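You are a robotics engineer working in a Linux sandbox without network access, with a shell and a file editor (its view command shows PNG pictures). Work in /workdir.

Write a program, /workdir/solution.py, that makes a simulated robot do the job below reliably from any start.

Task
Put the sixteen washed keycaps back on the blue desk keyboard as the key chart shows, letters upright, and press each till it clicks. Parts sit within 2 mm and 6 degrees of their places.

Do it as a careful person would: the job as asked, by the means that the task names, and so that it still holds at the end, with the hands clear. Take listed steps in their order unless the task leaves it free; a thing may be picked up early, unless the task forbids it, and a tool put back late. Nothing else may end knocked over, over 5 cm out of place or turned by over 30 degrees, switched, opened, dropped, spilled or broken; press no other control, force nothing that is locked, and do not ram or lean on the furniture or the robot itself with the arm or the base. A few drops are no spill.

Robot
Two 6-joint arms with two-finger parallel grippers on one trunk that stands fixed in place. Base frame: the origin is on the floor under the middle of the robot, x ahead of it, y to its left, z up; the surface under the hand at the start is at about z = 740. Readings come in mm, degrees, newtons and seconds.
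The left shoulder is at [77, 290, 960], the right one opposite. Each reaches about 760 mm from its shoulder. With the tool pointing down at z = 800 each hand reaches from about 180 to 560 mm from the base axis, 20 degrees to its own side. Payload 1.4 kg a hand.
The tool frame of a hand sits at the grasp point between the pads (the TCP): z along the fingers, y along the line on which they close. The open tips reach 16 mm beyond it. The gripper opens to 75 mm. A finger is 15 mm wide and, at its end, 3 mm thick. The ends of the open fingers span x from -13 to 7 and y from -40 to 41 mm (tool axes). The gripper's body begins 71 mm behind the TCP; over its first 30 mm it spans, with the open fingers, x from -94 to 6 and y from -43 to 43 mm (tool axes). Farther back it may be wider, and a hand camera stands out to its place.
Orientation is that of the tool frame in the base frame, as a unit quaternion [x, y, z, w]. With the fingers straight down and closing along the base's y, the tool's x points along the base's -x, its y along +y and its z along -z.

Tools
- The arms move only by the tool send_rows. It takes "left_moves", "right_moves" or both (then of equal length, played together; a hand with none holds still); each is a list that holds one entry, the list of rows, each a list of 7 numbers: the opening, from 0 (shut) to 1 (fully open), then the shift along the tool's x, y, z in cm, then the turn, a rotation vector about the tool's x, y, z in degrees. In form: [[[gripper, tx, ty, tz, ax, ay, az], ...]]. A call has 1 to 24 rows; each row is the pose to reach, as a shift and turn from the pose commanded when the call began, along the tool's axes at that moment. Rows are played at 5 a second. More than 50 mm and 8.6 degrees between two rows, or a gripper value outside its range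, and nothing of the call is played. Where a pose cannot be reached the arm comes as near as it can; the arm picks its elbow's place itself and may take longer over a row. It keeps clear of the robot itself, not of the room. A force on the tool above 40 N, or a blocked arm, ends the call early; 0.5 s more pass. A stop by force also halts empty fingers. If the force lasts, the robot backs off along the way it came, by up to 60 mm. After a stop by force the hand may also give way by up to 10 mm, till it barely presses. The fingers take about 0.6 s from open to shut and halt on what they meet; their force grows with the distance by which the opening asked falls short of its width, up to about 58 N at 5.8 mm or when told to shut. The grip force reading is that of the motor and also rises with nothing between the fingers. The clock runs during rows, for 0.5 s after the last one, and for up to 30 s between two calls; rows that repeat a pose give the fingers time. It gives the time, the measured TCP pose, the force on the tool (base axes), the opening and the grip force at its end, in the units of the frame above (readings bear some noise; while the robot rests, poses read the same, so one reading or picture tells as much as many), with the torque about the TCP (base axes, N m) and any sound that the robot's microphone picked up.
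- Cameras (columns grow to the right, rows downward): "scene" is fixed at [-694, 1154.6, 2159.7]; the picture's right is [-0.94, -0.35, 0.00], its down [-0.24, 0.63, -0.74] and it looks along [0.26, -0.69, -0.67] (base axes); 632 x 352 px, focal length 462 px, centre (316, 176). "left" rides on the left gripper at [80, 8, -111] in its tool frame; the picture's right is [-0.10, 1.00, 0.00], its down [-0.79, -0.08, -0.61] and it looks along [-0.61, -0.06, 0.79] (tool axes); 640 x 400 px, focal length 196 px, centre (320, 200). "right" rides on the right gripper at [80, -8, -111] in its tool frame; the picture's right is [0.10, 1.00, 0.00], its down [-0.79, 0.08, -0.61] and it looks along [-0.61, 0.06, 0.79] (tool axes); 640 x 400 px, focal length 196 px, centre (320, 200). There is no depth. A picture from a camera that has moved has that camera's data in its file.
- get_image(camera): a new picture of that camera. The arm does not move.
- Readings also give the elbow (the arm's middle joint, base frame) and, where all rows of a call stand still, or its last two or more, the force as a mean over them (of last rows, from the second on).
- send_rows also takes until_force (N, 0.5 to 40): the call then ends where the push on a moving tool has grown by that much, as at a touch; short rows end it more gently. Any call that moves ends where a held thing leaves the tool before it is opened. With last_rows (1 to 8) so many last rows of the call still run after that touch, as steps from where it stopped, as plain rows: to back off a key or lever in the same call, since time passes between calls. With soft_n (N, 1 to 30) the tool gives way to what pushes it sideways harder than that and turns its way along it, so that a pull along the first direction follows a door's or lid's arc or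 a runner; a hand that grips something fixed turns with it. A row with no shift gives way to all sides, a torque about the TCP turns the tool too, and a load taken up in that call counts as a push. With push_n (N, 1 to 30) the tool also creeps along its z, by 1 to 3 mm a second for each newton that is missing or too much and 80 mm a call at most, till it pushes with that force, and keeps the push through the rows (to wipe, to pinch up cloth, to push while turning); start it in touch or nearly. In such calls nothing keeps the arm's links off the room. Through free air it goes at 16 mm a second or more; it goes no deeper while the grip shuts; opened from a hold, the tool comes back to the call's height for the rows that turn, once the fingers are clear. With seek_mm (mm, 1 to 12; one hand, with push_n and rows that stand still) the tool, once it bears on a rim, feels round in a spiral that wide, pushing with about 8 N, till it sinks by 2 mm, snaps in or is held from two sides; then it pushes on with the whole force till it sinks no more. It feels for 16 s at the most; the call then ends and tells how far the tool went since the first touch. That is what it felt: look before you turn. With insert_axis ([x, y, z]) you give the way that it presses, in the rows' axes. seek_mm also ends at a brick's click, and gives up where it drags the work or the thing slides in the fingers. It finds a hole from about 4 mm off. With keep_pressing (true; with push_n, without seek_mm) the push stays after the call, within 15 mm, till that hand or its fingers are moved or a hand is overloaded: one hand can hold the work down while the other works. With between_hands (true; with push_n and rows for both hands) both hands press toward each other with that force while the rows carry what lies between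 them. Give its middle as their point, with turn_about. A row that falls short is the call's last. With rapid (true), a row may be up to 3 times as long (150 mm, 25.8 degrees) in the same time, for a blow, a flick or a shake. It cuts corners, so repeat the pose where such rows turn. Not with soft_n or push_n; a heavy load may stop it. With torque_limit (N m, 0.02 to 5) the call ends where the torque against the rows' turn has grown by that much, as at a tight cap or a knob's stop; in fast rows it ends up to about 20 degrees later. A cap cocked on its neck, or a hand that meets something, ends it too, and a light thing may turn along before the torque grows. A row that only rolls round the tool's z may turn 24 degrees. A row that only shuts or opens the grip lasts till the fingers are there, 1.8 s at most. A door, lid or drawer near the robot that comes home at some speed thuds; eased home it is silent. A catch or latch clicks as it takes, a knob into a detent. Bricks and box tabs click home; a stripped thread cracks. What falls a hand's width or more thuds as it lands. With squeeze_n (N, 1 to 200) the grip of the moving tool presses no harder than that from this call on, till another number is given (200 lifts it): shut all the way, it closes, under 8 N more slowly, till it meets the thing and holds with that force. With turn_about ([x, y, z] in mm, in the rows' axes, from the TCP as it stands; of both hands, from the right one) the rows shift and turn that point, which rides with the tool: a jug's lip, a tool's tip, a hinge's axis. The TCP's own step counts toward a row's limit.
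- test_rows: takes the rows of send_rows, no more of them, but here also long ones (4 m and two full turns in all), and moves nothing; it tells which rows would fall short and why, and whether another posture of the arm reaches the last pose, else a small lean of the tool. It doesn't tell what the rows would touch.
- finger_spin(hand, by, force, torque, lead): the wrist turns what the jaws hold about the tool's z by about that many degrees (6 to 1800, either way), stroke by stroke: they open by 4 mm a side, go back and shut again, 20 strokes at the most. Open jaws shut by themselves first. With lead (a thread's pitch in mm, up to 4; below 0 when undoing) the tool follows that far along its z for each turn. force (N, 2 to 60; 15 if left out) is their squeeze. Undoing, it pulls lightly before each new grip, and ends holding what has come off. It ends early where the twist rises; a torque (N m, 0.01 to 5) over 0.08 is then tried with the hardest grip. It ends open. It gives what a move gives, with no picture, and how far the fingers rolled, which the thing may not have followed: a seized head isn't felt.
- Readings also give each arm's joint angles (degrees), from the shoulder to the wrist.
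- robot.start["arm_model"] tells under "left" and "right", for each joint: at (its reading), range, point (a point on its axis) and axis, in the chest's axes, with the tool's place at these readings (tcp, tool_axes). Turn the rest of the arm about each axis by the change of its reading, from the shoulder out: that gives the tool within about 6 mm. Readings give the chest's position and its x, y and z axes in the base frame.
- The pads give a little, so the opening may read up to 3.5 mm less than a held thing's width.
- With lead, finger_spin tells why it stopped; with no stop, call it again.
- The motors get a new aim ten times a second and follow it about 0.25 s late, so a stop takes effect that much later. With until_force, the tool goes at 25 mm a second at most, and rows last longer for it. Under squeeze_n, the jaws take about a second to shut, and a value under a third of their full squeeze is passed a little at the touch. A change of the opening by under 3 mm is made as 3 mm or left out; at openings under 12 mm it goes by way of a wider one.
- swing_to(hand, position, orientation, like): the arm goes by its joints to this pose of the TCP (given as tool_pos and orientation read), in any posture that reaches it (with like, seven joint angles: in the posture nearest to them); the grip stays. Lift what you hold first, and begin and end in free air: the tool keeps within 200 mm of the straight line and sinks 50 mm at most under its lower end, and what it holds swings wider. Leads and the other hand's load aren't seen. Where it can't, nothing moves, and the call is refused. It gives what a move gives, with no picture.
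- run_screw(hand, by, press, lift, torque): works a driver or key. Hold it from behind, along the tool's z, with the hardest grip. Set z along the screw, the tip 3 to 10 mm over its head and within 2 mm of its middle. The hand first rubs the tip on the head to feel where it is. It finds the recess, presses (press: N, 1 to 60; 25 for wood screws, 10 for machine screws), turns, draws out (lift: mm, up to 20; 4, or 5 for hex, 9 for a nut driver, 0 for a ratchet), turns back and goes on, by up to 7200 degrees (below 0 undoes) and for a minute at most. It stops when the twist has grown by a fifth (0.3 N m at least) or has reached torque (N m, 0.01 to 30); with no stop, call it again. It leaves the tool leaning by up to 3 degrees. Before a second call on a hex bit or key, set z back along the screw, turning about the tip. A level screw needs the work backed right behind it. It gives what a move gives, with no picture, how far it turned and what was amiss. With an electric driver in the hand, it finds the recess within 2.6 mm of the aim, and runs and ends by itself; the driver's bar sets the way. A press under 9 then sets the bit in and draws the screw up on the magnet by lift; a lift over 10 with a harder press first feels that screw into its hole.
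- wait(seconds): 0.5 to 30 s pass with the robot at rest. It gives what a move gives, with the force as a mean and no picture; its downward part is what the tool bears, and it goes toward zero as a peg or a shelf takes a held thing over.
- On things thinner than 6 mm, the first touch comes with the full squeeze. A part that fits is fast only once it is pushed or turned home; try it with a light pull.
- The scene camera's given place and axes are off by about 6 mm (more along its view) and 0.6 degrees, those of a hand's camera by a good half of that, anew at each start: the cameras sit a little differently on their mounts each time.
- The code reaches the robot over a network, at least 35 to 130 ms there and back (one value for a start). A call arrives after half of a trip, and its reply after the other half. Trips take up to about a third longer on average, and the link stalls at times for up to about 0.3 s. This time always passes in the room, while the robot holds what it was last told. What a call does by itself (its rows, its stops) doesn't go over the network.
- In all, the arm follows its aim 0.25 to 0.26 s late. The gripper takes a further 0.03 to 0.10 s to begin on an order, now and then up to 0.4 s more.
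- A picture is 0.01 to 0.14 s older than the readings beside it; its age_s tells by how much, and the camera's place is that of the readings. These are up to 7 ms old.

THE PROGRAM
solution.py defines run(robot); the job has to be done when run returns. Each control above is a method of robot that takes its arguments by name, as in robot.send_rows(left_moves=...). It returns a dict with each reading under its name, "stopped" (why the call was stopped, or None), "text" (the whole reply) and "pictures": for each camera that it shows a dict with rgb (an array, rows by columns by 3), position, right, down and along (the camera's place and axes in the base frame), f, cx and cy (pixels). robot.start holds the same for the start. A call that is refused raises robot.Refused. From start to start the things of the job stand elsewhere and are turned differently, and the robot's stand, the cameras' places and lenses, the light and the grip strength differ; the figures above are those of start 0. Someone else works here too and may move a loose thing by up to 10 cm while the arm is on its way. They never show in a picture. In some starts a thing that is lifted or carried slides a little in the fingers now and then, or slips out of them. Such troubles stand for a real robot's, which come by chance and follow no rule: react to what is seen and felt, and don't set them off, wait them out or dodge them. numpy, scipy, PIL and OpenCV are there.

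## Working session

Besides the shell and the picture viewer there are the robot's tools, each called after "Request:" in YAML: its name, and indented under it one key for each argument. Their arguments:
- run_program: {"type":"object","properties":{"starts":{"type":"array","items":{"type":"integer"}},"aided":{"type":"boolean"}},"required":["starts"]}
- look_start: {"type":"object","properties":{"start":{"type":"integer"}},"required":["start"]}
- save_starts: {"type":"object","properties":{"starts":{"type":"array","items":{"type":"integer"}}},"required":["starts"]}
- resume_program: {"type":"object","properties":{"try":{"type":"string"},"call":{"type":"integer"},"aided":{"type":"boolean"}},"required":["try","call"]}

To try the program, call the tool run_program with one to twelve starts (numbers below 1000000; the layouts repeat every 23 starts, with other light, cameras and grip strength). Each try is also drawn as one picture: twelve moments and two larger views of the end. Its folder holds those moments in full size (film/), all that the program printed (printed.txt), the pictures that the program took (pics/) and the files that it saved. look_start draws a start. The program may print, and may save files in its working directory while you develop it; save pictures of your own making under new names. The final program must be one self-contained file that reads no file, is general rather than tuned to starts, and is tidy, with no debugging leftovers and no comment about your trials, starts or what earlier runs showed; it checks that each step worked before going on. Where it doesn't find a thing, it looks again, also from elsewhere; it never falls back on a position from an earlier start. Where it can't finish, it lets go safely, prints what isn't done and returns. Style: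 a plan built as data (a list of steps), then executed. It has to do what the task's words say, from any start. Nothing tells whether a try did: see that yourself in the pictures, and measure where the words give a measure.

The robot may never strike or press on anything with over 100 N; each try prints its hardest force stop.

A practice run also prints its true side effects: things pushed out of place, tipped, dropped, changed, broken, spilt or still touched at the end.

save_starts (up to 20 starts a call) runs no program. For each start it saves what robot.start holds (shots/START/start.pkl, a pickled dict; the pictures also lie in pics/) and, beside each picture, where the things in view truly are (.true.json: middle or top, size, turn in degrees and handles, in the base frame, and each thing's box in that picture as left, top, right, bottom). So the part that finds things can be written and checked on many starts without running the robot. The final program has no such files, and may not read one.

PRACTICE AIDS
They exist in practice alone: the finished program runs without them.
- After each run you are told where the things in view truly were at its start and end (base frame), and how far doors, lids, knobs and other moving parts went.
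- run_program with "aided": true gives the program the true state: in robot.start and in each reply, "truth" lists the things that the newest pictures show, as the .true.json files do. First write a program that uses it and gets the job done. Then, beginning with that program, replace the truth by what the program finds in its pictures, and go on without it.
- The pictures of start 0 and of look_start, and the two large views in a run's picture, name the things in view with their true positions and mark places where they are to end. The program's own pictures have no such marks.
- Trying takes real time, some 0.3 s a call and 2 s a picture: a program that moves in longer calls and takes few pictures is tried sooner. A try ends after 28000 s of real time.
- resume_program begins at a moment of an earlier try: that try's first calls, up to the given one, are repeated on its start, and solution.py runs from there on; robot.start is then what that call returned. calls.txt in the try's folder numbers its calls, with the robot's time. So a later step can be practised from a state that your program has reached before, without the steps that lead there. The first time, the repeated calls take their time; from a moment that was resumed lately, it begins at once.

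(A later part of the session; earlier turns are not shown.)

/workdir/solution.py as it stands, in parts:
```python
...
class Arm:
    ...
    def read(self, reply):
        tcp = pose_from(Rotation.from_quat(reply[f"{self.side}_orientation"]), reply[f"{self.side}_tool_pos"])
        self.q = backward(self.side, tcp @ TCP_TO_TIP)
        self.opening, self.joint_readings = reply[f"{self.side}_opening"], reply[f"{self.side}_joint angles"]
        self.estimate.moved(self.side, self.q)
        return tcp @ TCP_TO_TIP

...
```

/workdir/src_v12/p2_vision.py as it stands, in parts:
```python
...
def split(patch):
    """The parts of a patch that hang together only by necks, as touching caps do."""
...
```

View /workdir/v/a.png

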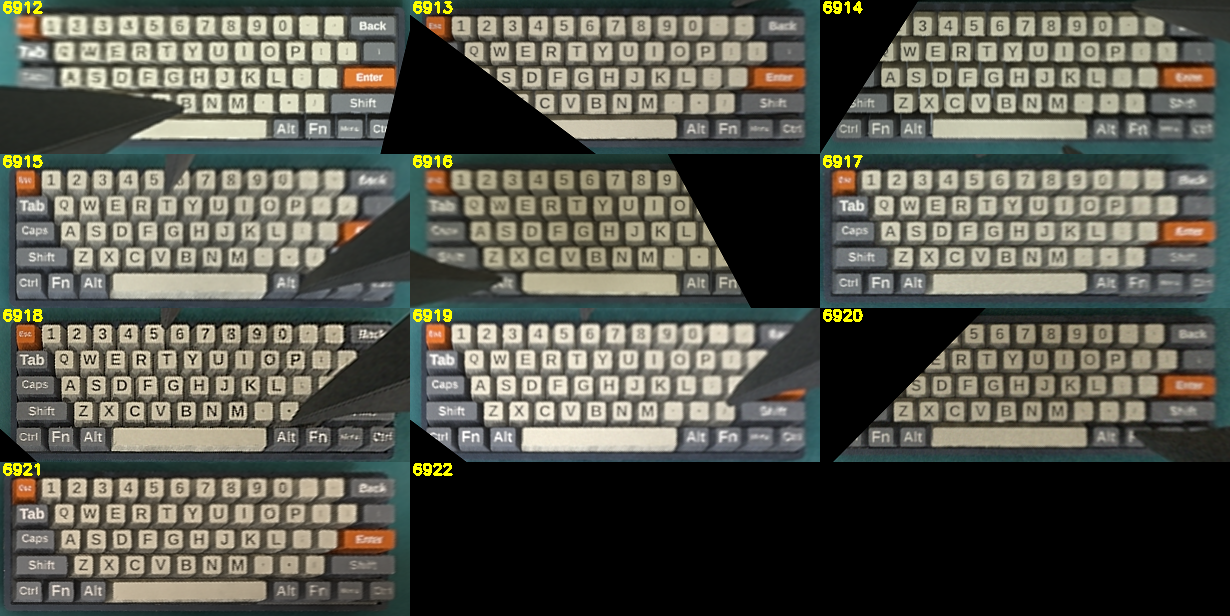

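```bash
cd /workdir && python3 - <<'E'
import glob,cv2,numpy as np
rows=[]
for run in ('079_start6916','079_start6922'):
    fs=sorted(glob.glob(f'runs/{run}/pics/*.png'),key=lambda f:int(f.split('/')[-1].split('_')[0]))[-3:]
    rows.append(np.hstack([cv2.imread(f)[:280,110:530] for f in fs]))
cv2.imwrite('v/a.png',np.vstack(rows))
E
```

```text
(no output)
```

View /workdir/v/a.png

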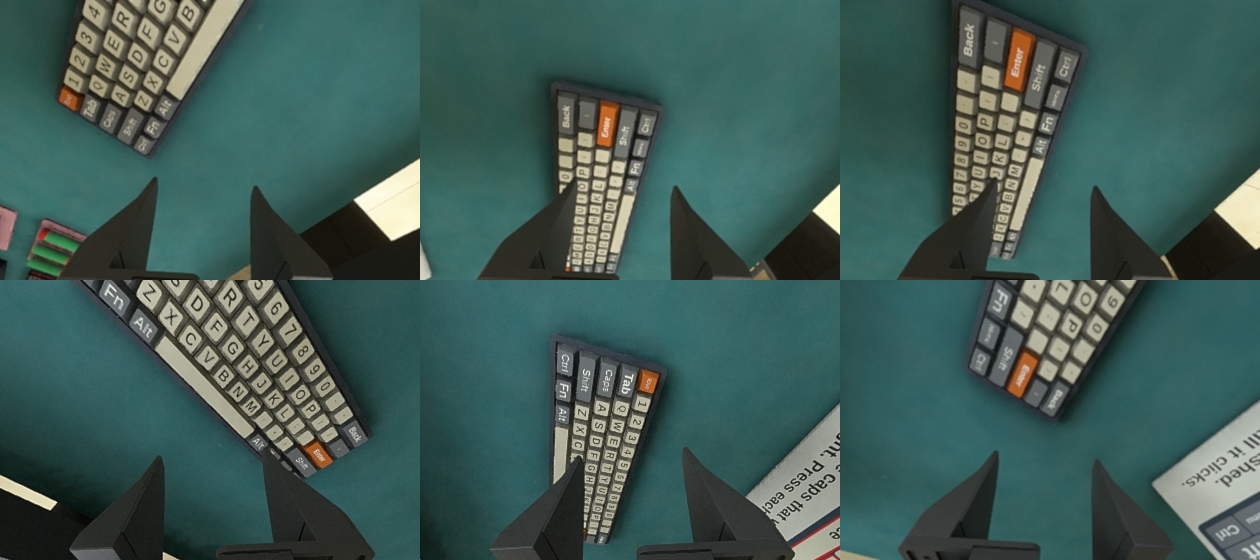

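Request:
run_program:
  starts: [9200,9201,9202,9203,9204,9205,9206,9207,9208,9209,9210,9211]

```text
start 9200: the program ran to its end; ended at 1581 s after 711 calls; force stops 0; side effects: none; picture: runs/080_start9200/film.png
truly, at the start (base frame, mm): blue desk keyboard middle [335.0, 152.0, 753.0], turned -82.0 degrees; three keycap middle [349.0, -50.0, 745.0], turned 21.0 degrees; seven keycap middle [383.0, 368.0, 745.0], turned -117.0 degrees; back keycap middle [285.0, -187.0, 745.0], turned -177.0 degrees; tab keycap middle [500.0, -84.0, 745.0], turned 105.0 degrees; letter w keycap middle [374.0, -231.0, 745.0], turned -125.0 degrees; letter r keycap middle [471.0, 137.0, 745.0], turned -90.0 degrees; letter y keycap middle [537.0, 97.0, 745.0], turned -118.0 degrees; letter p keycap middle [562.0, -247.0, 745.0], turned -61.0 degrees; letter d keycap middle [579.0, 165.0, 745.0], turned -118.0 degrees; letter g keycap middle [437.0, -89.0, 745.0], turned -143.0 degrees; letter k keycap middle [477.0, 88.0, 745.0], turned -147.0 degrees; enter keycap middle [502.0, -137.0, 745.0], turned 167.0 degrees; letter c keycap middle [503.0, 13.0, 745.0], turned 1.0 degrees; letter b keycap middle [498.0, 192.0, 745.0], turned 15.0 degrees; letter m keycap middle [632.0, 7.0, 745.0], turned -170.0 degrees
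truly, at the end (base frame, mm): blue desk keyboard middle [332.0, 150.0, 753.0], turned -83.0 degrees; seven keycap middle [370.0, 155.0, 761.0], turned -83.0 degrees; back keycap middle [384.0, 32.0, 761.0], turned -83.0 degrees; tab keycap middle [336.0, 280.0, 761.0], turned -84.0 degrees; letter y keycap middle [350.0, 162.0, 761.0], turned -84.0 degrees; letter p keycap middle [359.0, 86.0, 761.0], turned -84.0 degrees; letter k keycap middle [336.0, 117.0, 761.0], turned -84.0 degrees; enter keycap middle [346.0, 30.0, 761.0], turned -84.0 degrees; letter m keycap middle [316.0, 125.0, 761.0], turned -83.0 degrees; space bar middle [293.0, 158.0, 761.0], turned 97.0 degrees; green lithium cell middle [458.0, 460.0, 754.0], turned 180.0 degrees; green lithium cell middle [458.0, 410.0, 754.0], turned 0.0 degrees; green lithium cell middle [458.0, 510.0, 754.0], turned 180.0 degrees; pink cell rest middle [458.0, 460.0, 744.0], turned -90.0 degrees; green guard board middle [556.0, 465.0, 754.0], turned -90.0 degrees; pink board rack middle [556.0, 465.0, 745.0], turned -90.0 degrees
16 of 16 caps have clicked home.

start 9201: the program ran to its end; ended at 1849 s after 790 calls; force stops 0; side effects: none; picture: runs/080_start9201/film.png
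truly, at the start (base frame, mm): blue desk keyboard middle [470.0, -50.0, 753.0], turned -89.0 degrees; three keycap middle [319.0, -376.0, 745.0], turned -123.0 degrees; seven keycap middle [543.0, 170.0, 745.0], turned -4.0 degrees; back keycap middle [597.0, -107.0, 745.0], turned 137.0 degrees; tab keycap middle [351.0, -233.0, 745.0], turned -17.0 degrees; letter w keycap middle [378.0, -22.0, 745.0], turned 153.0 degrees; letter r keycap middle [211.0, 93.0, 745.0], turned -128.0 degrees; letter y keycap middle [323.0, 38.0, 745.0], turned -76.0 degrees; letter p keycap middle [365.0, -102.0, 745.0], turned 26.0 degrees; letter d keycap middle [556.0, 111.0, 745.0], turned 106.0 degrees; letter g keycap middle [559.0, -199.0, 745.0], turned -47.0 degrees; letter k keycap middle [347.0, -335.0, 745.0], turned -53.0 degrees; enter keycap middle [569.0, 20.0, 745.0], turned 175.0 degrees; letter c keycap middle [600.0, 69.0, 745.0], turned -90.0 degrees; letter b keycap middle [310.0, -29.0, 745.0], turned -83.0 degrees; letter m keycap middle [507.0, 247.0, 745.0], turned 117.0 degrees
truly, at the end (base frame, mm): blue desk keyboard middle [469.0, -51.0, 753.0], turned -89.0 degrees; three keycap middle [506.0, 26.0, 761.0], turned -89.0 degrees; seven keycap middle [507.0, -50.0, 761.0], turned -89.0 degrees; back keycap middle [508.0, -174.0, 761.0], turned -89.0 degrees; tab keycap middle [486.0, 78.0, 761.0], turned -89.0 degrees; letter w keycap middle [487.0, 35.0, 761.0], turned -89.0 degrees; letter r keycap middle [487.0, -3.0, 761.0], turned -89.0 degrees; letter y keycap middle [488.0, -41.0, 761.0], turned -90.0 degrees; letter p keycap middle [488.0, -117.0, 761.0], turned -90.0 degrees; letter d keycap middle [468.0, 11.0, 761.0], turned -88.0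 degrees; letter g keycap middle [468.0, -27.0, 761.0], turned -89.0 degrees; letter k keycap middle [469.0, -84.0, 761.0], turned -89.0 degrees; enter keycap middle [470.0, -172.0, 761.0], turned -89.0 degrees; letter c keycap middle [449.0, 1.0, 761.0], turned -90.0 degrees; letter b keycap middle [449.0, -37.0, 761.0], turned -89.0 degrees; letter m keycap middle [450.0, -75.0, 761.0], turned -89.0 degrees
16 of 16 caps have clicked home.

start 9202: the program ran to its end; ended at 1981 s after 857 calls; force stops 0; side effects: none; picture: runs/080_start9202/film.png
truly, at the start (base frame, mm): blue desk keyboard middle [410.0, -110.0, 753.0], turned 94.0 degrees; three keycap middle [201.0, -88.0, 745.0], turned 113.0 degrees; seven keycap middle [579.0, 68.0, 745.0], turned 126.0 degrees; back keycap middle [383.0, -403.0, 745.0], turned 6.0 degrees; tab keycap middle [567.0, 142.0, 745.0], turned 66.0 degrees; letter w keycap middle [573.0, -350.0, 745.0], turned 137.0 degrees; letter r keycap middle [236.0, 10.0, 745.0], turned 83.0 degrees; letter y keycap middle [373.0, 161.0, 745.0], turned -143.0 degrees; letter p keycap middle [580.0, -221.0, 745.0], turned 39.0 degrees; letter d keycap middle [259.0, 158.0, 745.0], turned 99.0 degrees; letter g keycap middle [625.0, -145.0, 745.0], turned 15.0 degrees; letter k keycap middle [628.0, -68.0, 745.0], turned -105.0 degrees; enter keycap middle [336.0, 97.0, 745.0], turned -7.0 degrees; letter c keycap middle [569.0, 21.0, 745.0], turned 81.0 degrees; letter b keycap middle [405.0, -351.0, 745.0], turned 173.0 degrees; letter m keycap middle [518.0, 194.0, 745.0], turned -177.0 degrees
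truly, at the end (base frame, mm): blue desk keyboard middle [410.0, -110.0, 753.0], turned 94.0 degrees; three keycap middle [378.0, -189.0, 761.0], turned 94.0 degrees; seven keycap middle [372.0, -113.0, 761.0], turned 96.0 degrees; back keycap middle [362.0, 10.0, 761.0], turned 94.0 degrees; tab keycap middle [401.0, -240.0, 761.0], turned 95.0 degrees; letter w keycap middle [398.0, -197.0, 761.0], turned 94.0 degrees; letter r keycap middle [395.0, -159.0, 761.0], turned 96.0 degrees; letter y keycap middle [392.0, -121.0, 761.0], turned 95.0 degrees; letter p keycap middle [386.0, -45.0, 761.0], turned 95.0 degrees; letter d keycap middle [415.0, -172.0, 761.0], turned 93.0 degrees; letter g keycap middle [412.0, -134.0, 761.0], turned 95.0 degrees; letter k keycap middle [407.0, -77.0, 761.0], turned 95.0 degrees; enter keycap middle [401.0, 11.0, 761.0], turned 94.0 degrees; letter c keycap middle [433.0, -161.0, 761.0], turned 94.0 degrees; letter b keycap middle [430.0, -123.0, 761.0], turned 94.0 degrees; letter m keycap middle [427.0, -85.0, 761.0], turned 94.0 degrees
16 of 16 caps have clicked home.

start 9203: the program ran to its end; ended at 1635 s after 720 calls; force stops 0; side effects: none; picture: runs/080_start9203/film.png
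truly, at the start (base frame, mm): blue desk keyboard middle [417.0, 1.0, 753.0], turned -90.0 degrees; three keycap middle [217.0, -55.0, 745.0], turned -117.0 degrees; back keycap middle [582.0, -154.0, 745.0], turned 110.0 degrees; tab keycap middle [217.0, 17.0, 745.0], turned 179.0 degrees; letter w keycap middle [336.0, -309.0, 745.0], turned 26.0 degrees; letter r keycap middle [301.0, 18.0, 745.0], turned 87.0 degrees; letter y keycap middle [234.0, 60.0, 745.0], turned -81.0 degrees; letter p keycap middle [407.0, -339.0, 745.0], turned -21.0 degrees; letter d keycap middle [295.0, 77.0, 745.0], turned 153.0 degrees; letter g keycap middle [448.0, -239.0, 745.0], turned 78.0 degrees; letter k keycap middle [579.0, -90.0, 745.0], turned -53.0 degrees; enter keycap middle [309.0, -140.0, 745.0], turned 173.0 degrees; letter c keycap middle [234.0, 233.0, 745.0], turned -130.0 degrees; letter b keycap middle [516.0, 158.0, 745.0], turned 131.0 degrees; letter m keycap middle [637.0, 200.0, 745.0], turned -65.0 degrees; space bar middle [466.0, 250.0, 745.0], turned 174.0 degrees
truly, at the end (base frame, mm): blue desk keyboard middle [417.0, 1.0, 753.0], turned -90.0 degrees; three keycap middle [454.0, 77.0, 761.0], turned -90.0 degrees; seven keycap middle [455.0, 1.0, 761.0], turned -89.0 degrees; back keycap middle [456.0, -123.0, 761.0], turned -90.0 degrees; tab keycap middle [435.0, 130.0, 761.0], turned -90.0 degrees; letter w keycap middle [435.0, 87.0, 761.0], turned -91.0 degrees; letter r keycap middle [435.0, 49.0, 761.0], turned -90.0 degrees; letter y keycap middle [436.0, 11.0, 761.0], turned -89.0 degrees; letter p keycap middle [436.0, -66.0, 761.0], turned -90.0 degrees; letter d keycap middle [416.0, 63.0, 761.0], turned -90.0 degrees;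 letter g keycap middle [416.0, 25.0, 761.0], turned -91.0 degrees; letter k keycap middle [417.0, -32.0, 761.0], turned -90.0 degrees; enter keycap middle [418.0, -121.0, 761.0], turned -90.0 degrees; letter c keycap middle [397.0, 53.0, 761.0], turned -89.0 degrees; letter b keycap middle [397.0, 15.0, 761.0], turned -90.0 degrees; letter m keycap middle [398.0, -23.0, 761.0], turned -90.0 degrees
16 of 16 caps have clicked home.

start 9204: the program ran to its end; ended at 1423 s after 666 calls; force stops 0; side effects: none; picture: runs/080_start9204/film.png
truly, at the start (base frame, mm): blue desk keyboard middle [289.0, 2.0, 753.0], turned 38.0 degrees; three keycap middle [301.0, -249.0, 745.0], turned 63.0 degrees; seven keycap middle [595.0, 0.0, 745.0], turned 105.0 degrees; back keycap middle [386.0, -188.0, 745.0], turned 16.0 degrees; tab keycap middle [437.0, -388.0, 745.0], turned 55.0 degrees; letter w keycap middle [513.0, -220.0, 745.0], turned -95.0 degrees; letter r keycap middle [576.0, 351.0, 745.0], turned 115.0 degrees; letter y keycap middle [514.0, 237.0, 745.0], turned 151.0 degrees; letter p keycap middle [252.0, -166.0, 745.0], turned -77.0 degrees; letter d keycap middle [490.0, 304.0, 745.0], turned -115.0 degrees; letter g keycap middle [588.0, -67.0, 745.0], turned 117.0 degrees; letter k keycap middle [246.0, -204.0, 745.0], turned -63.0 degrees; enter keycap middle [495.0, 137.0, 745.0], turned -103.0 degrees; letter c keycap middle [528.0, 46.0, 745.0], turned -103.0 degrees; letter b keycap middle [443.0, -309.0, 745.0], turned -151.0 degrees; letter m keycap middle [442.0, 256.0, 745.0], turned 94.0 degrees
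truly, at the end (base frame, mm): blue desk keyboard middle [310.0, -20.0, 753.0], turned 37.0 degrees; three keycap middle [226.0, -35.0, 761.0], turned 37.0 degrees; seven keycap middle [287.0, 11.0, 761.0], turned 37.0 degrees; back keycap middle [385.0, 85.0, 761.0], turned 37.0 degrees; tab keycap middle [195.0, -82.0, 761.0], turned 37.0 degrees; letter w keycap middle [230.0, -56.0, 761.0], turned 37.0 degrees; letter r keycap middle [260.0, -33.0, 761.0], turned 37.0 degrees; letter y keycap middle [290.0, -10.0, 761.0], turned 37.0 degrees; letter p keycap middle [351.0, 36.0, 761.0], turned 37.0 degrees; letter d keycap middle [260.0, -57.0, 761.0], turned 38.0 degrees; letter g keycap middle [291.0, -34.0, 761.0], turned 37.0 degrees; letter k keycap middle [336.0, 1.0, 761.0], turned 36.0 degrees; enter keycap middle [407.0, 54.0, 761.0], turned 37.0 degrees; letter c keycap middle [279.0, -66.0, 761.0], turned 37.0 degrees; letter b keycap middle [310.0, -43.0, 761.0], turned 37.0 degrees; letter m keycap middle [340.0, -20.0, 761.0], turned 37.0 degrees
16 of 16 caps have clicked home.

start 9205: the program ran to its end; ended at 1980 s after 928 calls; force stops 0; side effects: none; picture: runs/080_start9205/film.png
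truly, at the start (base frame, mm): blue desk keyboard middle [472.0, 100.0, 753.0], turned -90.0 degrees; three keycap middle [367.0, -40.0, 745.0], turned -137.0 degrees; seven keycap middle [302.0, 229.0, 745.0], turned -77.0 degrees; back keycap middle [273.0, 46.0, 745.0], turned 131.0 degrees; tab keycap middle [622.0, 38.0, 745.0], turned -158.0 degrees; letter w keycap middle [549.0, 18.0, 745.0], turned -95.0 degrees; letter r keycap middle [572.0, 223.0, 745.0], turned -122.0 degrees; letter y keycap middle [456.0, 301.0, 745.0], turned 69.0 degrees; letter p keycap middle [566.0, -42.0, 745.0], turned -10.0 degrees; letter d keycap middle [377.0, 81.0, 745.0], turned -116.0 degrees; letter g keycap middle [399.0, -102.0, 745.0], turned -130.0 degrees; enter keycap middle [279.0, 110.0, 745.0], turned 142.0 degrees; letter c keycap middle [672.0, 88.0, 745.0], turned 100.0 degrees; letter b keycap middle [469.0, -105.0, 745.0], turned -131.0 degrees; letter m keycap middle [342.0, 126.0, 745.0], turned 22.0 degrees; space bar middle [580.0, 349.0, 745.0], turned 149.0 degrees
truly, at the end (base frame, mm): blue desk keyboard middle [471.0, 100.0, 753.0], turned -90.0 degrees; three keycap middle [509.0, 177.0, 761.0], turned -90.0 degrees; seven keycap middle [509.0, 100.0, 761.0], turned -90.0 degrees; back keycap middle [509.0, -23.0, 761.0], turned -90.0 degrees; tab keycap middle [489.0, 229.0, 761.0], turned -90.0 degrees; letter w keycap middle [490.0, 186.0, 761.0], turned -89.0 degrees; letter r keycap middle [490.0, 148.0, 761.0], turned -90.0 degrees; letter y keycap middle [490.0, 110.0, 761.0], turned -89.0 degrees; letter p keycap middle [490.0, 34.0, 761.0], turned -89.0 degrees; letter d keycap middle [471.0, 162.0, 761.0], turned -91.0 degrees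; letter g keycap middle [471.0, 124.0, 761.0], turned -90.0 degrees; letter k keycap middle [471.0, 67.0, 761.0], turned -89.0 degrees; enter keycap middle [471.0, -21.0, 761.0], turned -90.0 degrees; letter c keycap middle [452.0, 153.0, 761.0], turned -89.0 degrees; letter b keycap middle [452.0, 114.0, 761.0], turned -89.0 degrees; letter m keycap middle [452.0, 76.0, 761.0], turned -90.0 degrees
16 of 16 caps have clicked home.

start 9206: the program ran to its end; ended at 2014 s after 909 calls; force stops 0; side effects: none; picture: runs/080_start9206/film.png
truly, at the start (base frame, mm): blue desk keyboard middle [464.0, 42.0, 753.0], turned -94.0 degrees; three keycap middle [441.0, -322.0, 745.0], turned 115.0 degrees; seven keycap middle [227.0, 196.0, 745.0], turned -39.0 degrees; back keycap middle [560.0, -324.0, 745.0], turned 107.0 degrees; tab keycap middle [556.0, -93.0, 745.0], turned -78.0 degrees; letter w keycap middle [565.0, -200.0, 745.0], turned -147.0 degrees; letter r keycap middle [667.0, 158.0, 745.0], turned -78.0 degrees; letter y keycap middle [629.0, 324.0, 745.0], turned 159.0 degrees; letter p keycap middle [565.0, -145.0, 745.0], turned 76.0 degrees; letter d keycap middle [256.0, 79.0, 745.0], turned 100.0 degrees; letter g keycap middle [457.0, -182.0, 745.0], turned 17.0 degrees; letter k keycap middle [503.0, -326.0, 745.0], turned 58.0 degrees; enter keycap middle [356.0, 67.0, 745.0], turned 114.0 degrees; letter c keycap middle [589.0, 170.0, 745.0], turned 52.0 degrees; letter b keycap middle [340.0, -18.0, 745.0], turned -49.0 degrees; letter m keycap middle [564.0, 101.0, 745.0], turned 144.0 degrees
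truly, at the end (base frame, mm): blue desk keyboard middle [463.0, 42.0, 753.0], turned -94.0 degrees; three keycap middle [506.0, 116.0, 761.0], turned -94.0 degrees; seven keycap middle [501.0, 40.0, 761.0], turned -93.0 degrees; back keycap middle [493.0, -84.0, 761.0], turned -94.0 degrees; tab keycap middle [491.0, 169.0, 761.0], turned -94.0 degrees; letter w keycap middle [488.0, 126.0, 761.0], turned -96.0 degrees; letter r keycap middle [485.0, 88.0, 761.0], turned -94.0 degrees; letter y keycap middle [483.0, 50.0, 761.0], turned -94.0 degrees; letter p keycap middle [478.0, -26.0, 761.0], turned -93.0 degrees; letter d keycap middle [467.0, 104.0, 761.0], turned -94.0 degrees; letter g keycap middle [465.0, 66.0, 761.0], turned -90.0 degrees; letter k keycap middle [461.0, 9.0, 761.0], turned -94.0 degrees; enter keycap middle [455.0, -79.0, 761.0], turned -94.0 degrees; letter c keycap middle [448.0, 96.0, 761.0], turned -94.0 degrees; letter b keycap middle [445.0, 58.0, 761.0], turned -94.0 degrees; letter m keycap middle [443.0, 20.0, 761.0], turned -93.0 degrees
16 of 16 caps have clicked home.

start 9207: the program ran to its end; ended at 3141 s after 1590 calls; force stops 0; side effects: none; picture: runs/080_start9207/film.png
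truly, at the start (base frame, mm): blue desk keyboard middle [416.0, 27.0, 753.0], turned -91.0 degrees; three keycap middle [273.0, -252.0, 745.0], turned -71.0 degrees; seven keycap middle [507.0, 49.0, 745.0], turned -119.0 degrees; back keycap middle [392.0, -319.0, 745.0], turned -92.0 degrees; tab keycap middle [264.0, -182.0, 745.0], turned 124.0 degrees; letter w keycap middle [581.0, -112.0, 745.0], turned -38.0 degrees; letter r keycap middle [544.0, 252.0, 745.0], turned 160.0 degrees; letter y keycap middle [495.0, 240.0, 745.0], turned 114.0 degrees; letter p keycap middle [308.0, -158.0, 745.0], turned -175.0 degrees; letter d keycap middle [595.0, 236.0, 745.0], turned -61.0 degrees; letter g keycap middle [268.0, 67.0, 745.0], turned -105.0 degrees; letter k keycap middle [460.0, -152.0, 745.0], turned 137.0 degrees; enter keycap middle [417.0, 294.0, 745.0], turned 106.0 degrees; letter c keycap middle [519.0, 141.0, 745.0], turned 124.0 degrees; letter b keycap middle [415.0, -183.0, 745.0], turned -3.0 degrees; letter m keycap middle [329.0, 316.0, 745.0], turned -64.0 degrees
truly, at the end (base frame, mm): blue desk keyboard middle [416.0, 28.0, 753.0], turned -91.0 degrees; three keycap middle [455.0, 103.0, 761.0], turned -91.0 degrees; seven keycap middle [454.0, 27.0, 761.0], turned -91.0 degrees; back keycap middle [451.0, -97.0, 761.0], turned -91.0 degrees; tab keycap middle [437.0, 156.0, 761.0], turned -92.0 degrees; letter w keycap middle [437.0, 113.0, 761.0], turned -90.0 degrees; letter r keycap middle [436.0, 75.0, 761.0], turned -91.0 degrees; letter y keycap middle [435.0, 37.0, 761.0], turned -91.0 degrees; letter p keycap middle [433.0, -39.0, 761.0], turned -91.0 degrees; letter d keycap middle [417.0, 89.0, 761.0], turned -92.0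 degrees; letter g keycap middle [416.0, 51.0, 761.0], turned -91.0 degrees; letter k keycap middle [415.0, -6.0, 761.0], turned -90.0 degrees; enter keycap middle [413.0, -94.0, 761.0], turned -91.0 degrees; letter c keycap middle [398.0, 80.0, 761.0], turned -90.0 degrees; letter b keycap middle [397.0, 42.0, 761.0], turned -91.0 degrees; letter m keycap middle [396.0, 4.0, 761.0], turned -91.0 degrees
16 of 16 caps have clicked home.

start 9208: the program ran to its end; ended at 1498 s after 679 calls; force stops 0; side effects: none; picture: runs/080_start9208/film.png
truly, at the start (base frame, mm): blue desk keyboard middle [480.0, 46.0, 753.0], turned -91.0 degrees; three keycap middle [577.0, 75.0, 745.0], turned -160.0 degrees; seven keycap middle [477.0, 278.0, 745.0], turned -124.0 degrees; back keycap middle [293.0, -148.0, 745.0], turned -97.0 degrees; tab keycap middle [623.0, -58.0, 745.0], turned 148.0 degrees; letter w keycap middle [357.0, 37.0, 745.0], turned 22.0 degrees; letter r keycap middle [520.0, 352.0, 745.0], turned -149.0 degrees; letter y keycap middle [657.0, 56.0, 745.0], turned 123.0 degrees; letter p keycap middle [520.0, -198.0, 745.0], turned -116.0 degrees; letter d keycap middle [629.0, 4.0, 745.0], turned -34.0 degrees; letter g keycap middle [317.0, -50.0, 745.0], turned -147.0 degrees; letter k keycap middle [460.0, -320.0, 745.0], turned 102.0 degrees; enter keycap middle [656.0, 193.0, 745.0], turned -17.0 degrees; letter c keycap middle [693.0, 113.0, 745.0], turned -122.0 degrees; letter b keycap middle [318.0, -98.0, 745.0], turned -103.0 degrees; letter m keycap middle [297.0, 225.0, 745.0], turned 59.0 degrees
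truly, at the end (base frame, mm): blue desk keyboard middle [480.0, 46.0, 753.0], turned -91.0 degrees; three keycap middle [520.0, 122.0, 761.0], turned -91.0 degrees; seven keycap middle [518.0, 45.0, 761.0], turned -91.0 degrees; back keycap middle [516.0, -78.0, 761.0], turned -91.0 degrees; tab keycap middle [502.0, 174.0, 761.0], turned -91.0 degrees; letter w keycap middle [501.0, 132.0, 761.0], turned -91.0 degrees; letter r keycap middle [500.0, 93.0, 761.0], turned -91.0 degrees; letter y keycap middle [499.0, 55.0, 761.0], turned -91.0 degrees; letter p keycap middle [498.0, -21.0, 761.0], turned -91.0 degrees; letter d keycap middle [481.0, 108.0, 761.0], turned -91.0 degrees; letter g keycap middle [481.0, 70.0, 761.0], turned -90.0 degrees; letter k keycap middle [479.0, 13.0, 761.0], turned -91.0 degrees; enter keycap middle [478.0, -75.0, 761.0], turned -91.0 degrees; letter c keycap middle [462.0, 99.0, 761.0], turned -91.0 degrees; letter b keycap middle [461.0, 61.0, 761.0], turned -91.0 degrees; letter m keycap middle [461.0, 23.0, 761.0], turned -91.0 degrees
16 of 16 caps have clicked home.

start 9209: the program ran to its end; ended at 1346 s after 632 calls; force stops 0; side effects: none; picture: runs/080_start9209/film.png
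truly, at the start (base frame, mm): blue desk keyboard middle [428.0, -19.0, 753.0], turned -90.0 degrees; three keycap middle [320.0, -181.0, 745.0], turned -167.0 degrees; seven keycap middle [338.0, -84.0, 745.0], turned 75.0 degrees; back keycap middle [497.0, -370.0, 745.0], turned 158.0 degrees; tab keycap middle [606.0, -275.0, 745.0], turned 15.0 degrees; letter w keycap middle [400.0, -349.0, 745.0], turned 13.0 degrees; letter r keycap middle [575.0, 35.0, 745.0], turned 157.0 degrees; letter y keycap middle [606.0, 172.0, 745.0], turned -141.0 degrees; letter p keycap middle [308.0, -40.0, 745.0], turned 161.0 degrees; letter d keycap middle [270.0, -41.0, 745.0], turned 80.0 degrees; letter g keycap middle [277.0, -234.0, 745.0], turned 14.0 degrees; letter k keycap middle [436.0, -226.0, 745.0], turned -161.0 degrees; enter keycap middle [490.0, 194.0, 745.0], turned -159.0 degrees; letter c keycap middle [566.0, 205.0, 745.0], turned 106.0 degrees; letter b keycap middle [555.0, -197.0, 745.0], turned -149.0 degrees; letter m keycap middle [301.0, -119.0, 745.0], turned -166.0 degrees
truly, at the end (base frame, mm): blue desk keyboard middle [427.0, -19.0, 753.0], turned -89.0 degrees; three keycap middle [465.0, 57.0, 761.0], turned -90.0 degrees; seven keycap middle [465.0, -19.0, 761.0], turned -90.0 degrees; back keycap middle [466.0, -143.0, 761.0], turned -90.0 degrees; tab keycap middle [445.0, 109.0, 761.0], turned -89.0 degrees; letter w keycap middle [445.0, 67.0, 761.0], turned -89.0 degrees; letter r keycap middle [446.0, 28.0, 761.0], turned -88.0 degrees; letter y keycap middle [446.0, -10.0, 761.0], turned -90.0 degrees; letter p keycap middle [447.0, -86.0, 761.0], turned -89.0 degrees; letter d keycap middle [427.0, 43.0, 761.0], turned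 -89.0 degrees; letter g keycap middle [427.0, 4.0, 761.0], turned -90.0 degrees; letter k keycap middle [428.0, -53.0, 761.0], turned -89.0 degrees; enter keycap middle [428.0, -141.0, 761.0], turned -89.0 degrees; letter c keycap middle [408.0, 33.0, 761.0], turned -90.0 degrees; letter b keycap middle [408.0, -5.0, 761.0], turned -90.0 degrees; letter m keycap middle [408.0, -43.0, 761.0], turned -89.0 degrees
16 of 16 caps have clicked home.

start 9210: the program ran to its end; ended at 1626 s after 724 calls; force stops 0; side effects: none; picture: runs/080_start9210/film.png
truly, at the start (base frame, mm): blue desk keyboard middle [513.0, -263.0, 753.0], turned -6.0 degrees; three keycap middle [490.0, 71.0, 745.0], turned -82.0 degrees; seven keycap middle [289.0, 35.0, 745.0], turned -180.0 degrees; back keycap middle [318.0, -267.0, 745.0], turned -23.0 degrees; tab keycap middle [481.0, 131.0, 745.0], turned -149.0 degrees; letter w keycap middle [654.0, 22.0, 745.0], turned 51.0 degrees; letter r keycap middle [416.0, 146.0, 745.0], turned -87.0 degrees; letter y keycap middle [445.0, 44.0, 745.0], turned 162.0 degrees; letter p keycap middle [443.0, -79.0, 745.0], turned -122.0 degrees; letter d keycap middle [344.0, 279.0, 745.0], turned -22.0 degrees; letter g keycap middle [536.0, -24.0, 745.0], turned 57.0 degrees; letter k keycap middle [283.0, -87.0, 745.0], turned 24.0 degrees; enter keycap middle [550.0, -128.0, 745.0], turned 109.0 degrees; letter c keycap middle [398.0, 256.0, 745.0], turned -17.0 degrees; letter b keycap middle [361.0, 10.0, 745.0], turned 154.0 degrees; letter m keycap middle [420.0, -23.0, 745.0], turned -66.0 degrees
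truly, at the end (base frame, mm): blue desk keyboard middle [513.0, -263.0, 753.0], turned -6.0 degrees; three keycap middle [441.0, -217.0, 761.0], turned -6.0 degrees; tab keycap middle [387.0, -230.0, 761.0], turned -6.0 degrees; letter w keycap middle [430.0, -235.0, 761.0], turned -6.0 degrees; letter r keycap middle [468.0, -239.0, 761.0], turned -6.0 degrees; letter d keycap middle [451.0, -256.0, 761.0], turned -6.0 degrees; space bar middle [497.0, -299.0, 761.0], turned 174.0 degrees; green lithium cell middle [458.0, 460.0, 754.0], turned 180.0 degrees; green lithium cell middle [458.0, 410.0, 754.0], turned 180.0 degrees; pink cell rest middle [458.0, 410.0, 744.0], turned -90.0 degrees; green lithium cell middle [458.0, 360.0, 754.0], turned 0.0 degrees; lower battery shell middle [460.0, 630.0, 746.0], turned -90.0 degrees; green guard board middle [556.0, 415.0, 754.0], turned -90.0 degrees; pink board rack middle [556.0, 415.0, 745.0], turned -90.0 degrees; battery cover middle [555.0, 630.0, 750.0], turned -88.0 degrees
16 of 16 caps have clicked home.

start 9211: the program ran to its end; ended at 1534 s after 694 calls; force stops 0; side effects: none; picture: runs/080_start9211/film.png
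truly, at the start (base frame, mm): blue desk keyboard middle [383.0, 46.0, 753.0], turned -3.0 degrees; three keycap middle [480.0, -247.0, 745.0], turned -170.0 degrees; seven keycap middle [611.0, -21.0, 745.0], turned 42.0 degrees; back keycap middle [535.0, -251.0, 745.0], turned -50.0 degrees; tab keycap middle [333.0, -319.0, 745.0], turned -78.0 degrees; letter w keycap middle [343.0, -77.0, 745.0], turned 40.0 degrees; letter r keycap middle [422.0, 233.0, 745.0], turned 5.0 degrees; letter d keycap middle [531.0, -46.0, 745.0], turned 70.0 degrees; letter g keycap middle [436.0, -402.0, 745.0], turned 130.0 degrees; letter k keycap middle [517.0, -203.0, 745.0], turned -77.0 degrees; enter keycap middle [461.0, 163.0, 745.0], turned -126.0 degrees; letter c keycap middle [393.0, 155.0, 745.0], turned 12.0 degrees; letter b keycap middle [287.0, -117.0, 745.0], turned 94.0 degrees; letter m keycap middle [485.0, -106.0, 745.0], turned 160.0 degrees; space bar middle [633.0, 172.0, 745.0], turned -93.0 degrees; green lithium cell middle [458.0, 310.0, 754.0], turned 0.0 degrees
truly, at the end (base frame, mm): blue desk keyboard middle [383.0, 46.0, 753.0], turned -3.0 degrees; three keycap middle [309.0, 88.0, 761.0], turned -3.0 degrees; seven keycap middle [385.0, 84.0, 761.0], turned -3.0 degrees; back keycap middle [508.0, 78.0, 761.0], turned -2.0 degrees; tab keycap middle [255.0, 72.0, 761.0], turned -3.0 degrees; letter w keycap middle [298.0, 70.0, 761.0], turned -3.0 degrees; letter r keycap middle [336.0, 68.0, 761.0], turned -3.0 degrees; letter y keycap middle [374.0, 66.0, 761.0], turned -3.0 degrees; letter p keycap middle [450.0, 62.0, 761.0], turned -2.0 degrees; letter d keycap middle [321.0, 49.0, 761.0], turned -3.0 degrees; letter g keycap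 middle [359.0, 47.0, 761.0], turned -3.0 degrees; letter k keycap middle [416.0, 44.0, 761.0], turned -3.0 degrees; enter keycap middle [504.0, 40.0, 761.0], turned -2.0 degrees; letter c keycap middle [329.0, 30.0, 761.0], turned -3.0 degrees; letter b keycap middle [367.0, 28.0, 761.0], turned -3.0 degrees; letter m keycap middle [405.0, 26.0, 761.0], turned -4.0 degrees
16 of 16 caps have clicked home.
```

```bash
cd /workdir && python3 dev/endview.py 080; cmp solution.py final_v12.py && cmp solution.py runs/080_start9211/solution.py && echo same; for d in runs/079_* runs/080_*; do echo -n "${d#*start}:$(ls $d/pics/*.png | wc -l) "; done; echo; cut -d' ' -f4- runs/080_start9207/calls.txt | sort | uniq -c | sort -rn | head -5
```

```text
same
6912:143 6913:153 6914:153 6915:191 6916:270 6917:126 6918:140 6919:131 6920:144 6921:139 6922:152 9200:152 9201:157 9202:169 9203:153 9204:145 9205:204 9206:195 9207:380 9208:148 9209:142 9210:156 9211:156 
   1121 send_rows
    377 get_image
     92 swing_to
```

View /workdir/v/a.png

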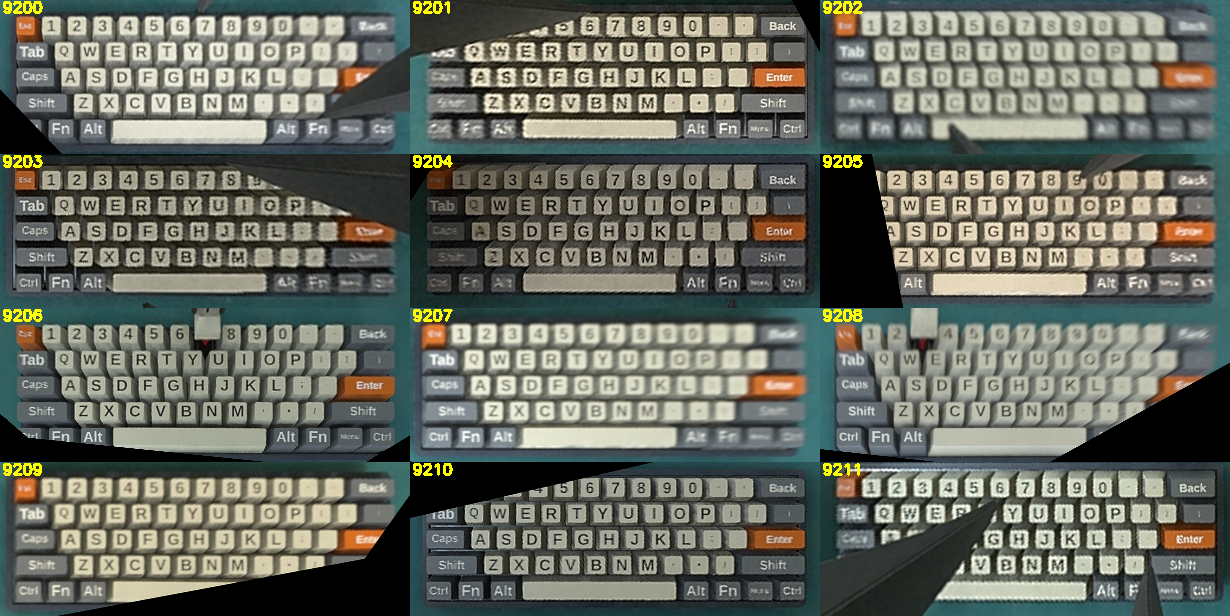

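View /workdir/runs/080_start9207/film.png

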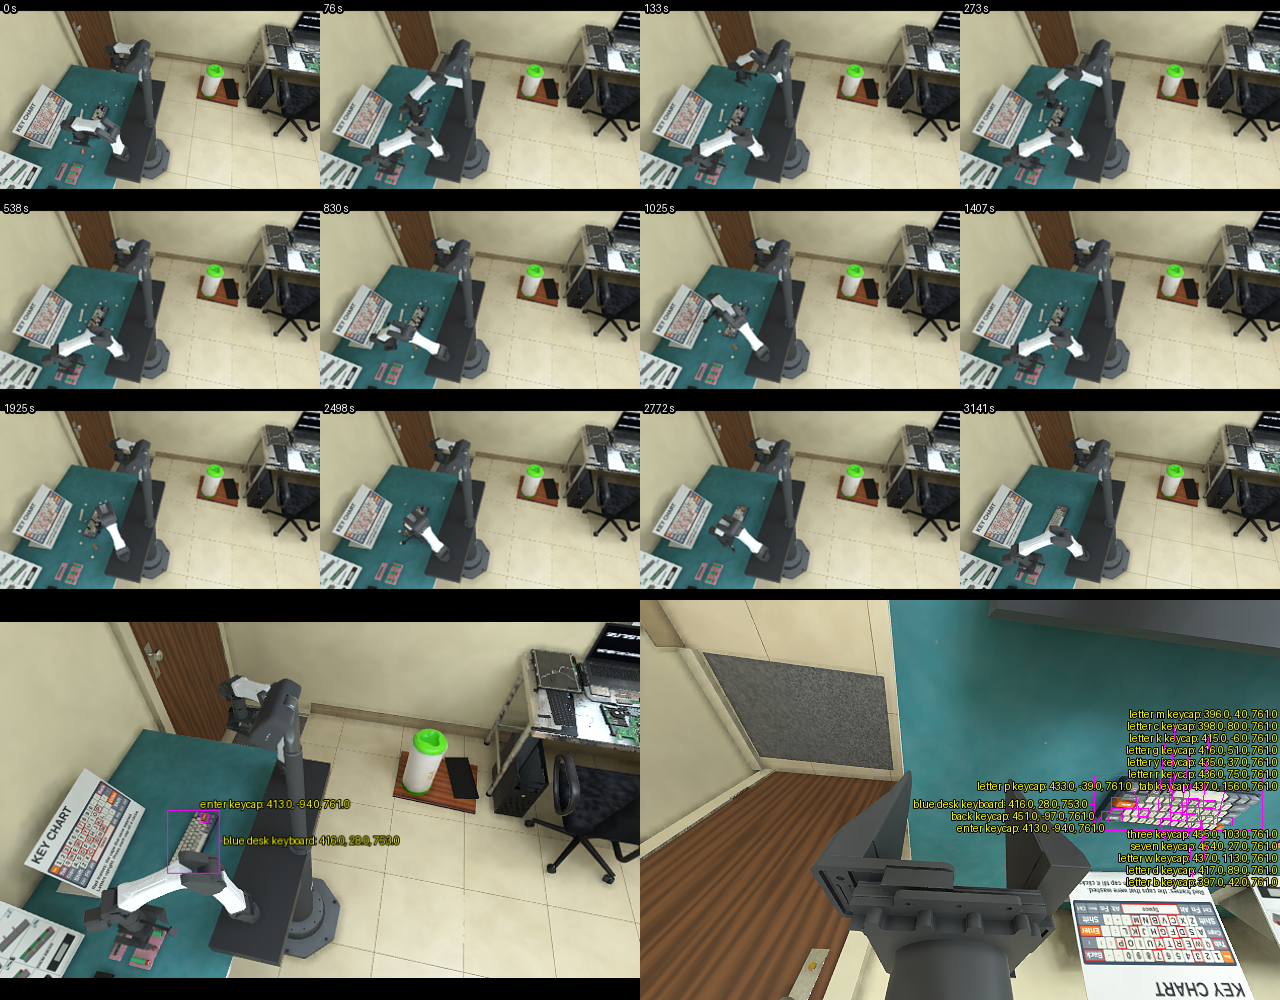

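```bash
cd /workdir && python3 - <<'E'
import glob,cv2,numpy as np
fs=[f for f in sorted(glob.glob('runs/080_start9207/pics/*.png'),key=lambda f:int(f.split('/')[-1].split('_')[0])) if 'scene' not in f][30::7][:48]
T=[]
for f in fs:
    im=cv2.imread(f)[100:240,240:400].copy(); cv2.putText(im,f.split('/')[-1][:-4][:6],(2,12),0,0.42,(0,255,255),1); T.append(im)
cv2.imwrite('v/b.png',np.vstack([np.hstack(T[i:i+8]) for i in range(0,48,8)]))
E
```

```text
(no output)
```

View /workdir/v/b.png

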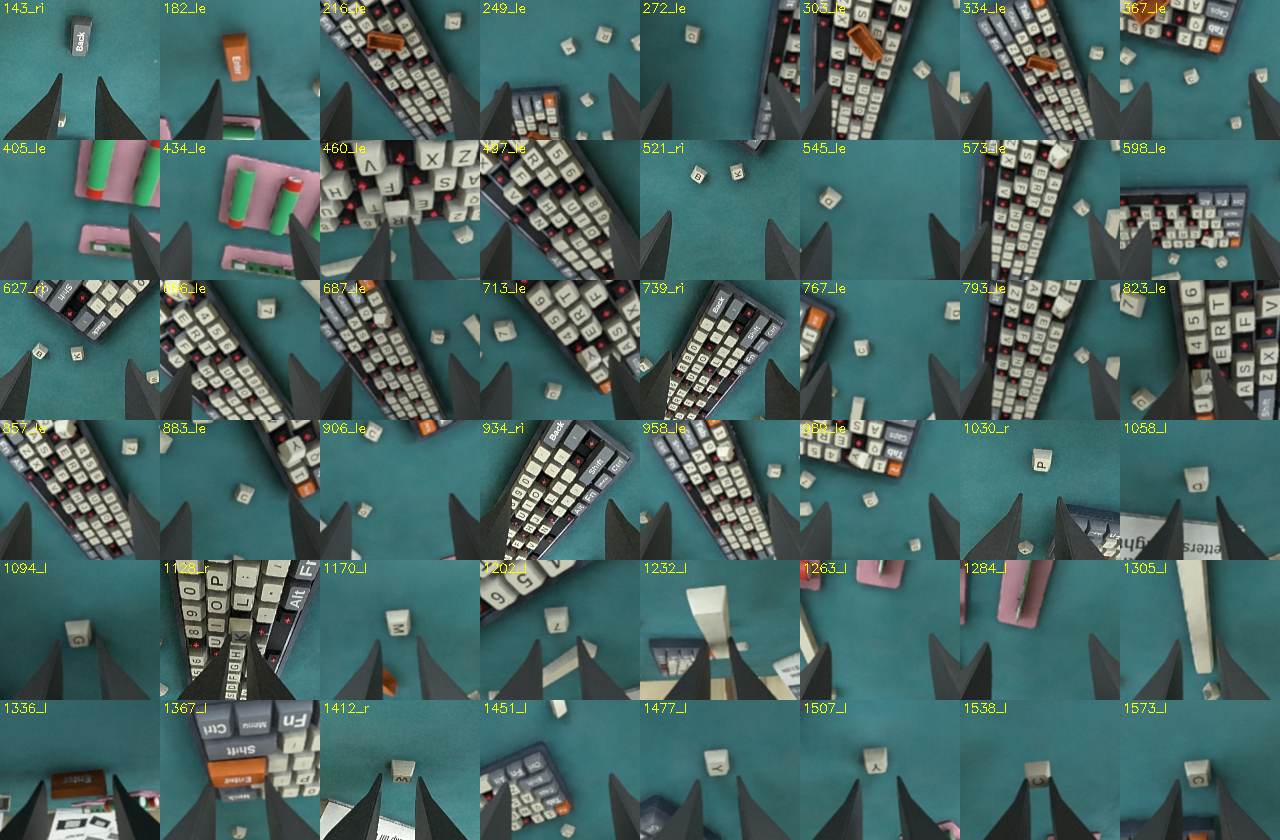

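```bash
cd /workdir && cmp solution.py final_v12.py && echo "solution.py identical to tested build" && python3 -c "import ast;ast.parse(open('solution.py').read());print('parses')" && wc -l solution.py && grep -nE "open\(|pickle|imread|imwrite|np\.load|np\.save|truth" solution.py || echo "no file access or truth use found"
```

```text
solution.py identical to tested build
parses
2143 solution.py
no file access or truth use found
```

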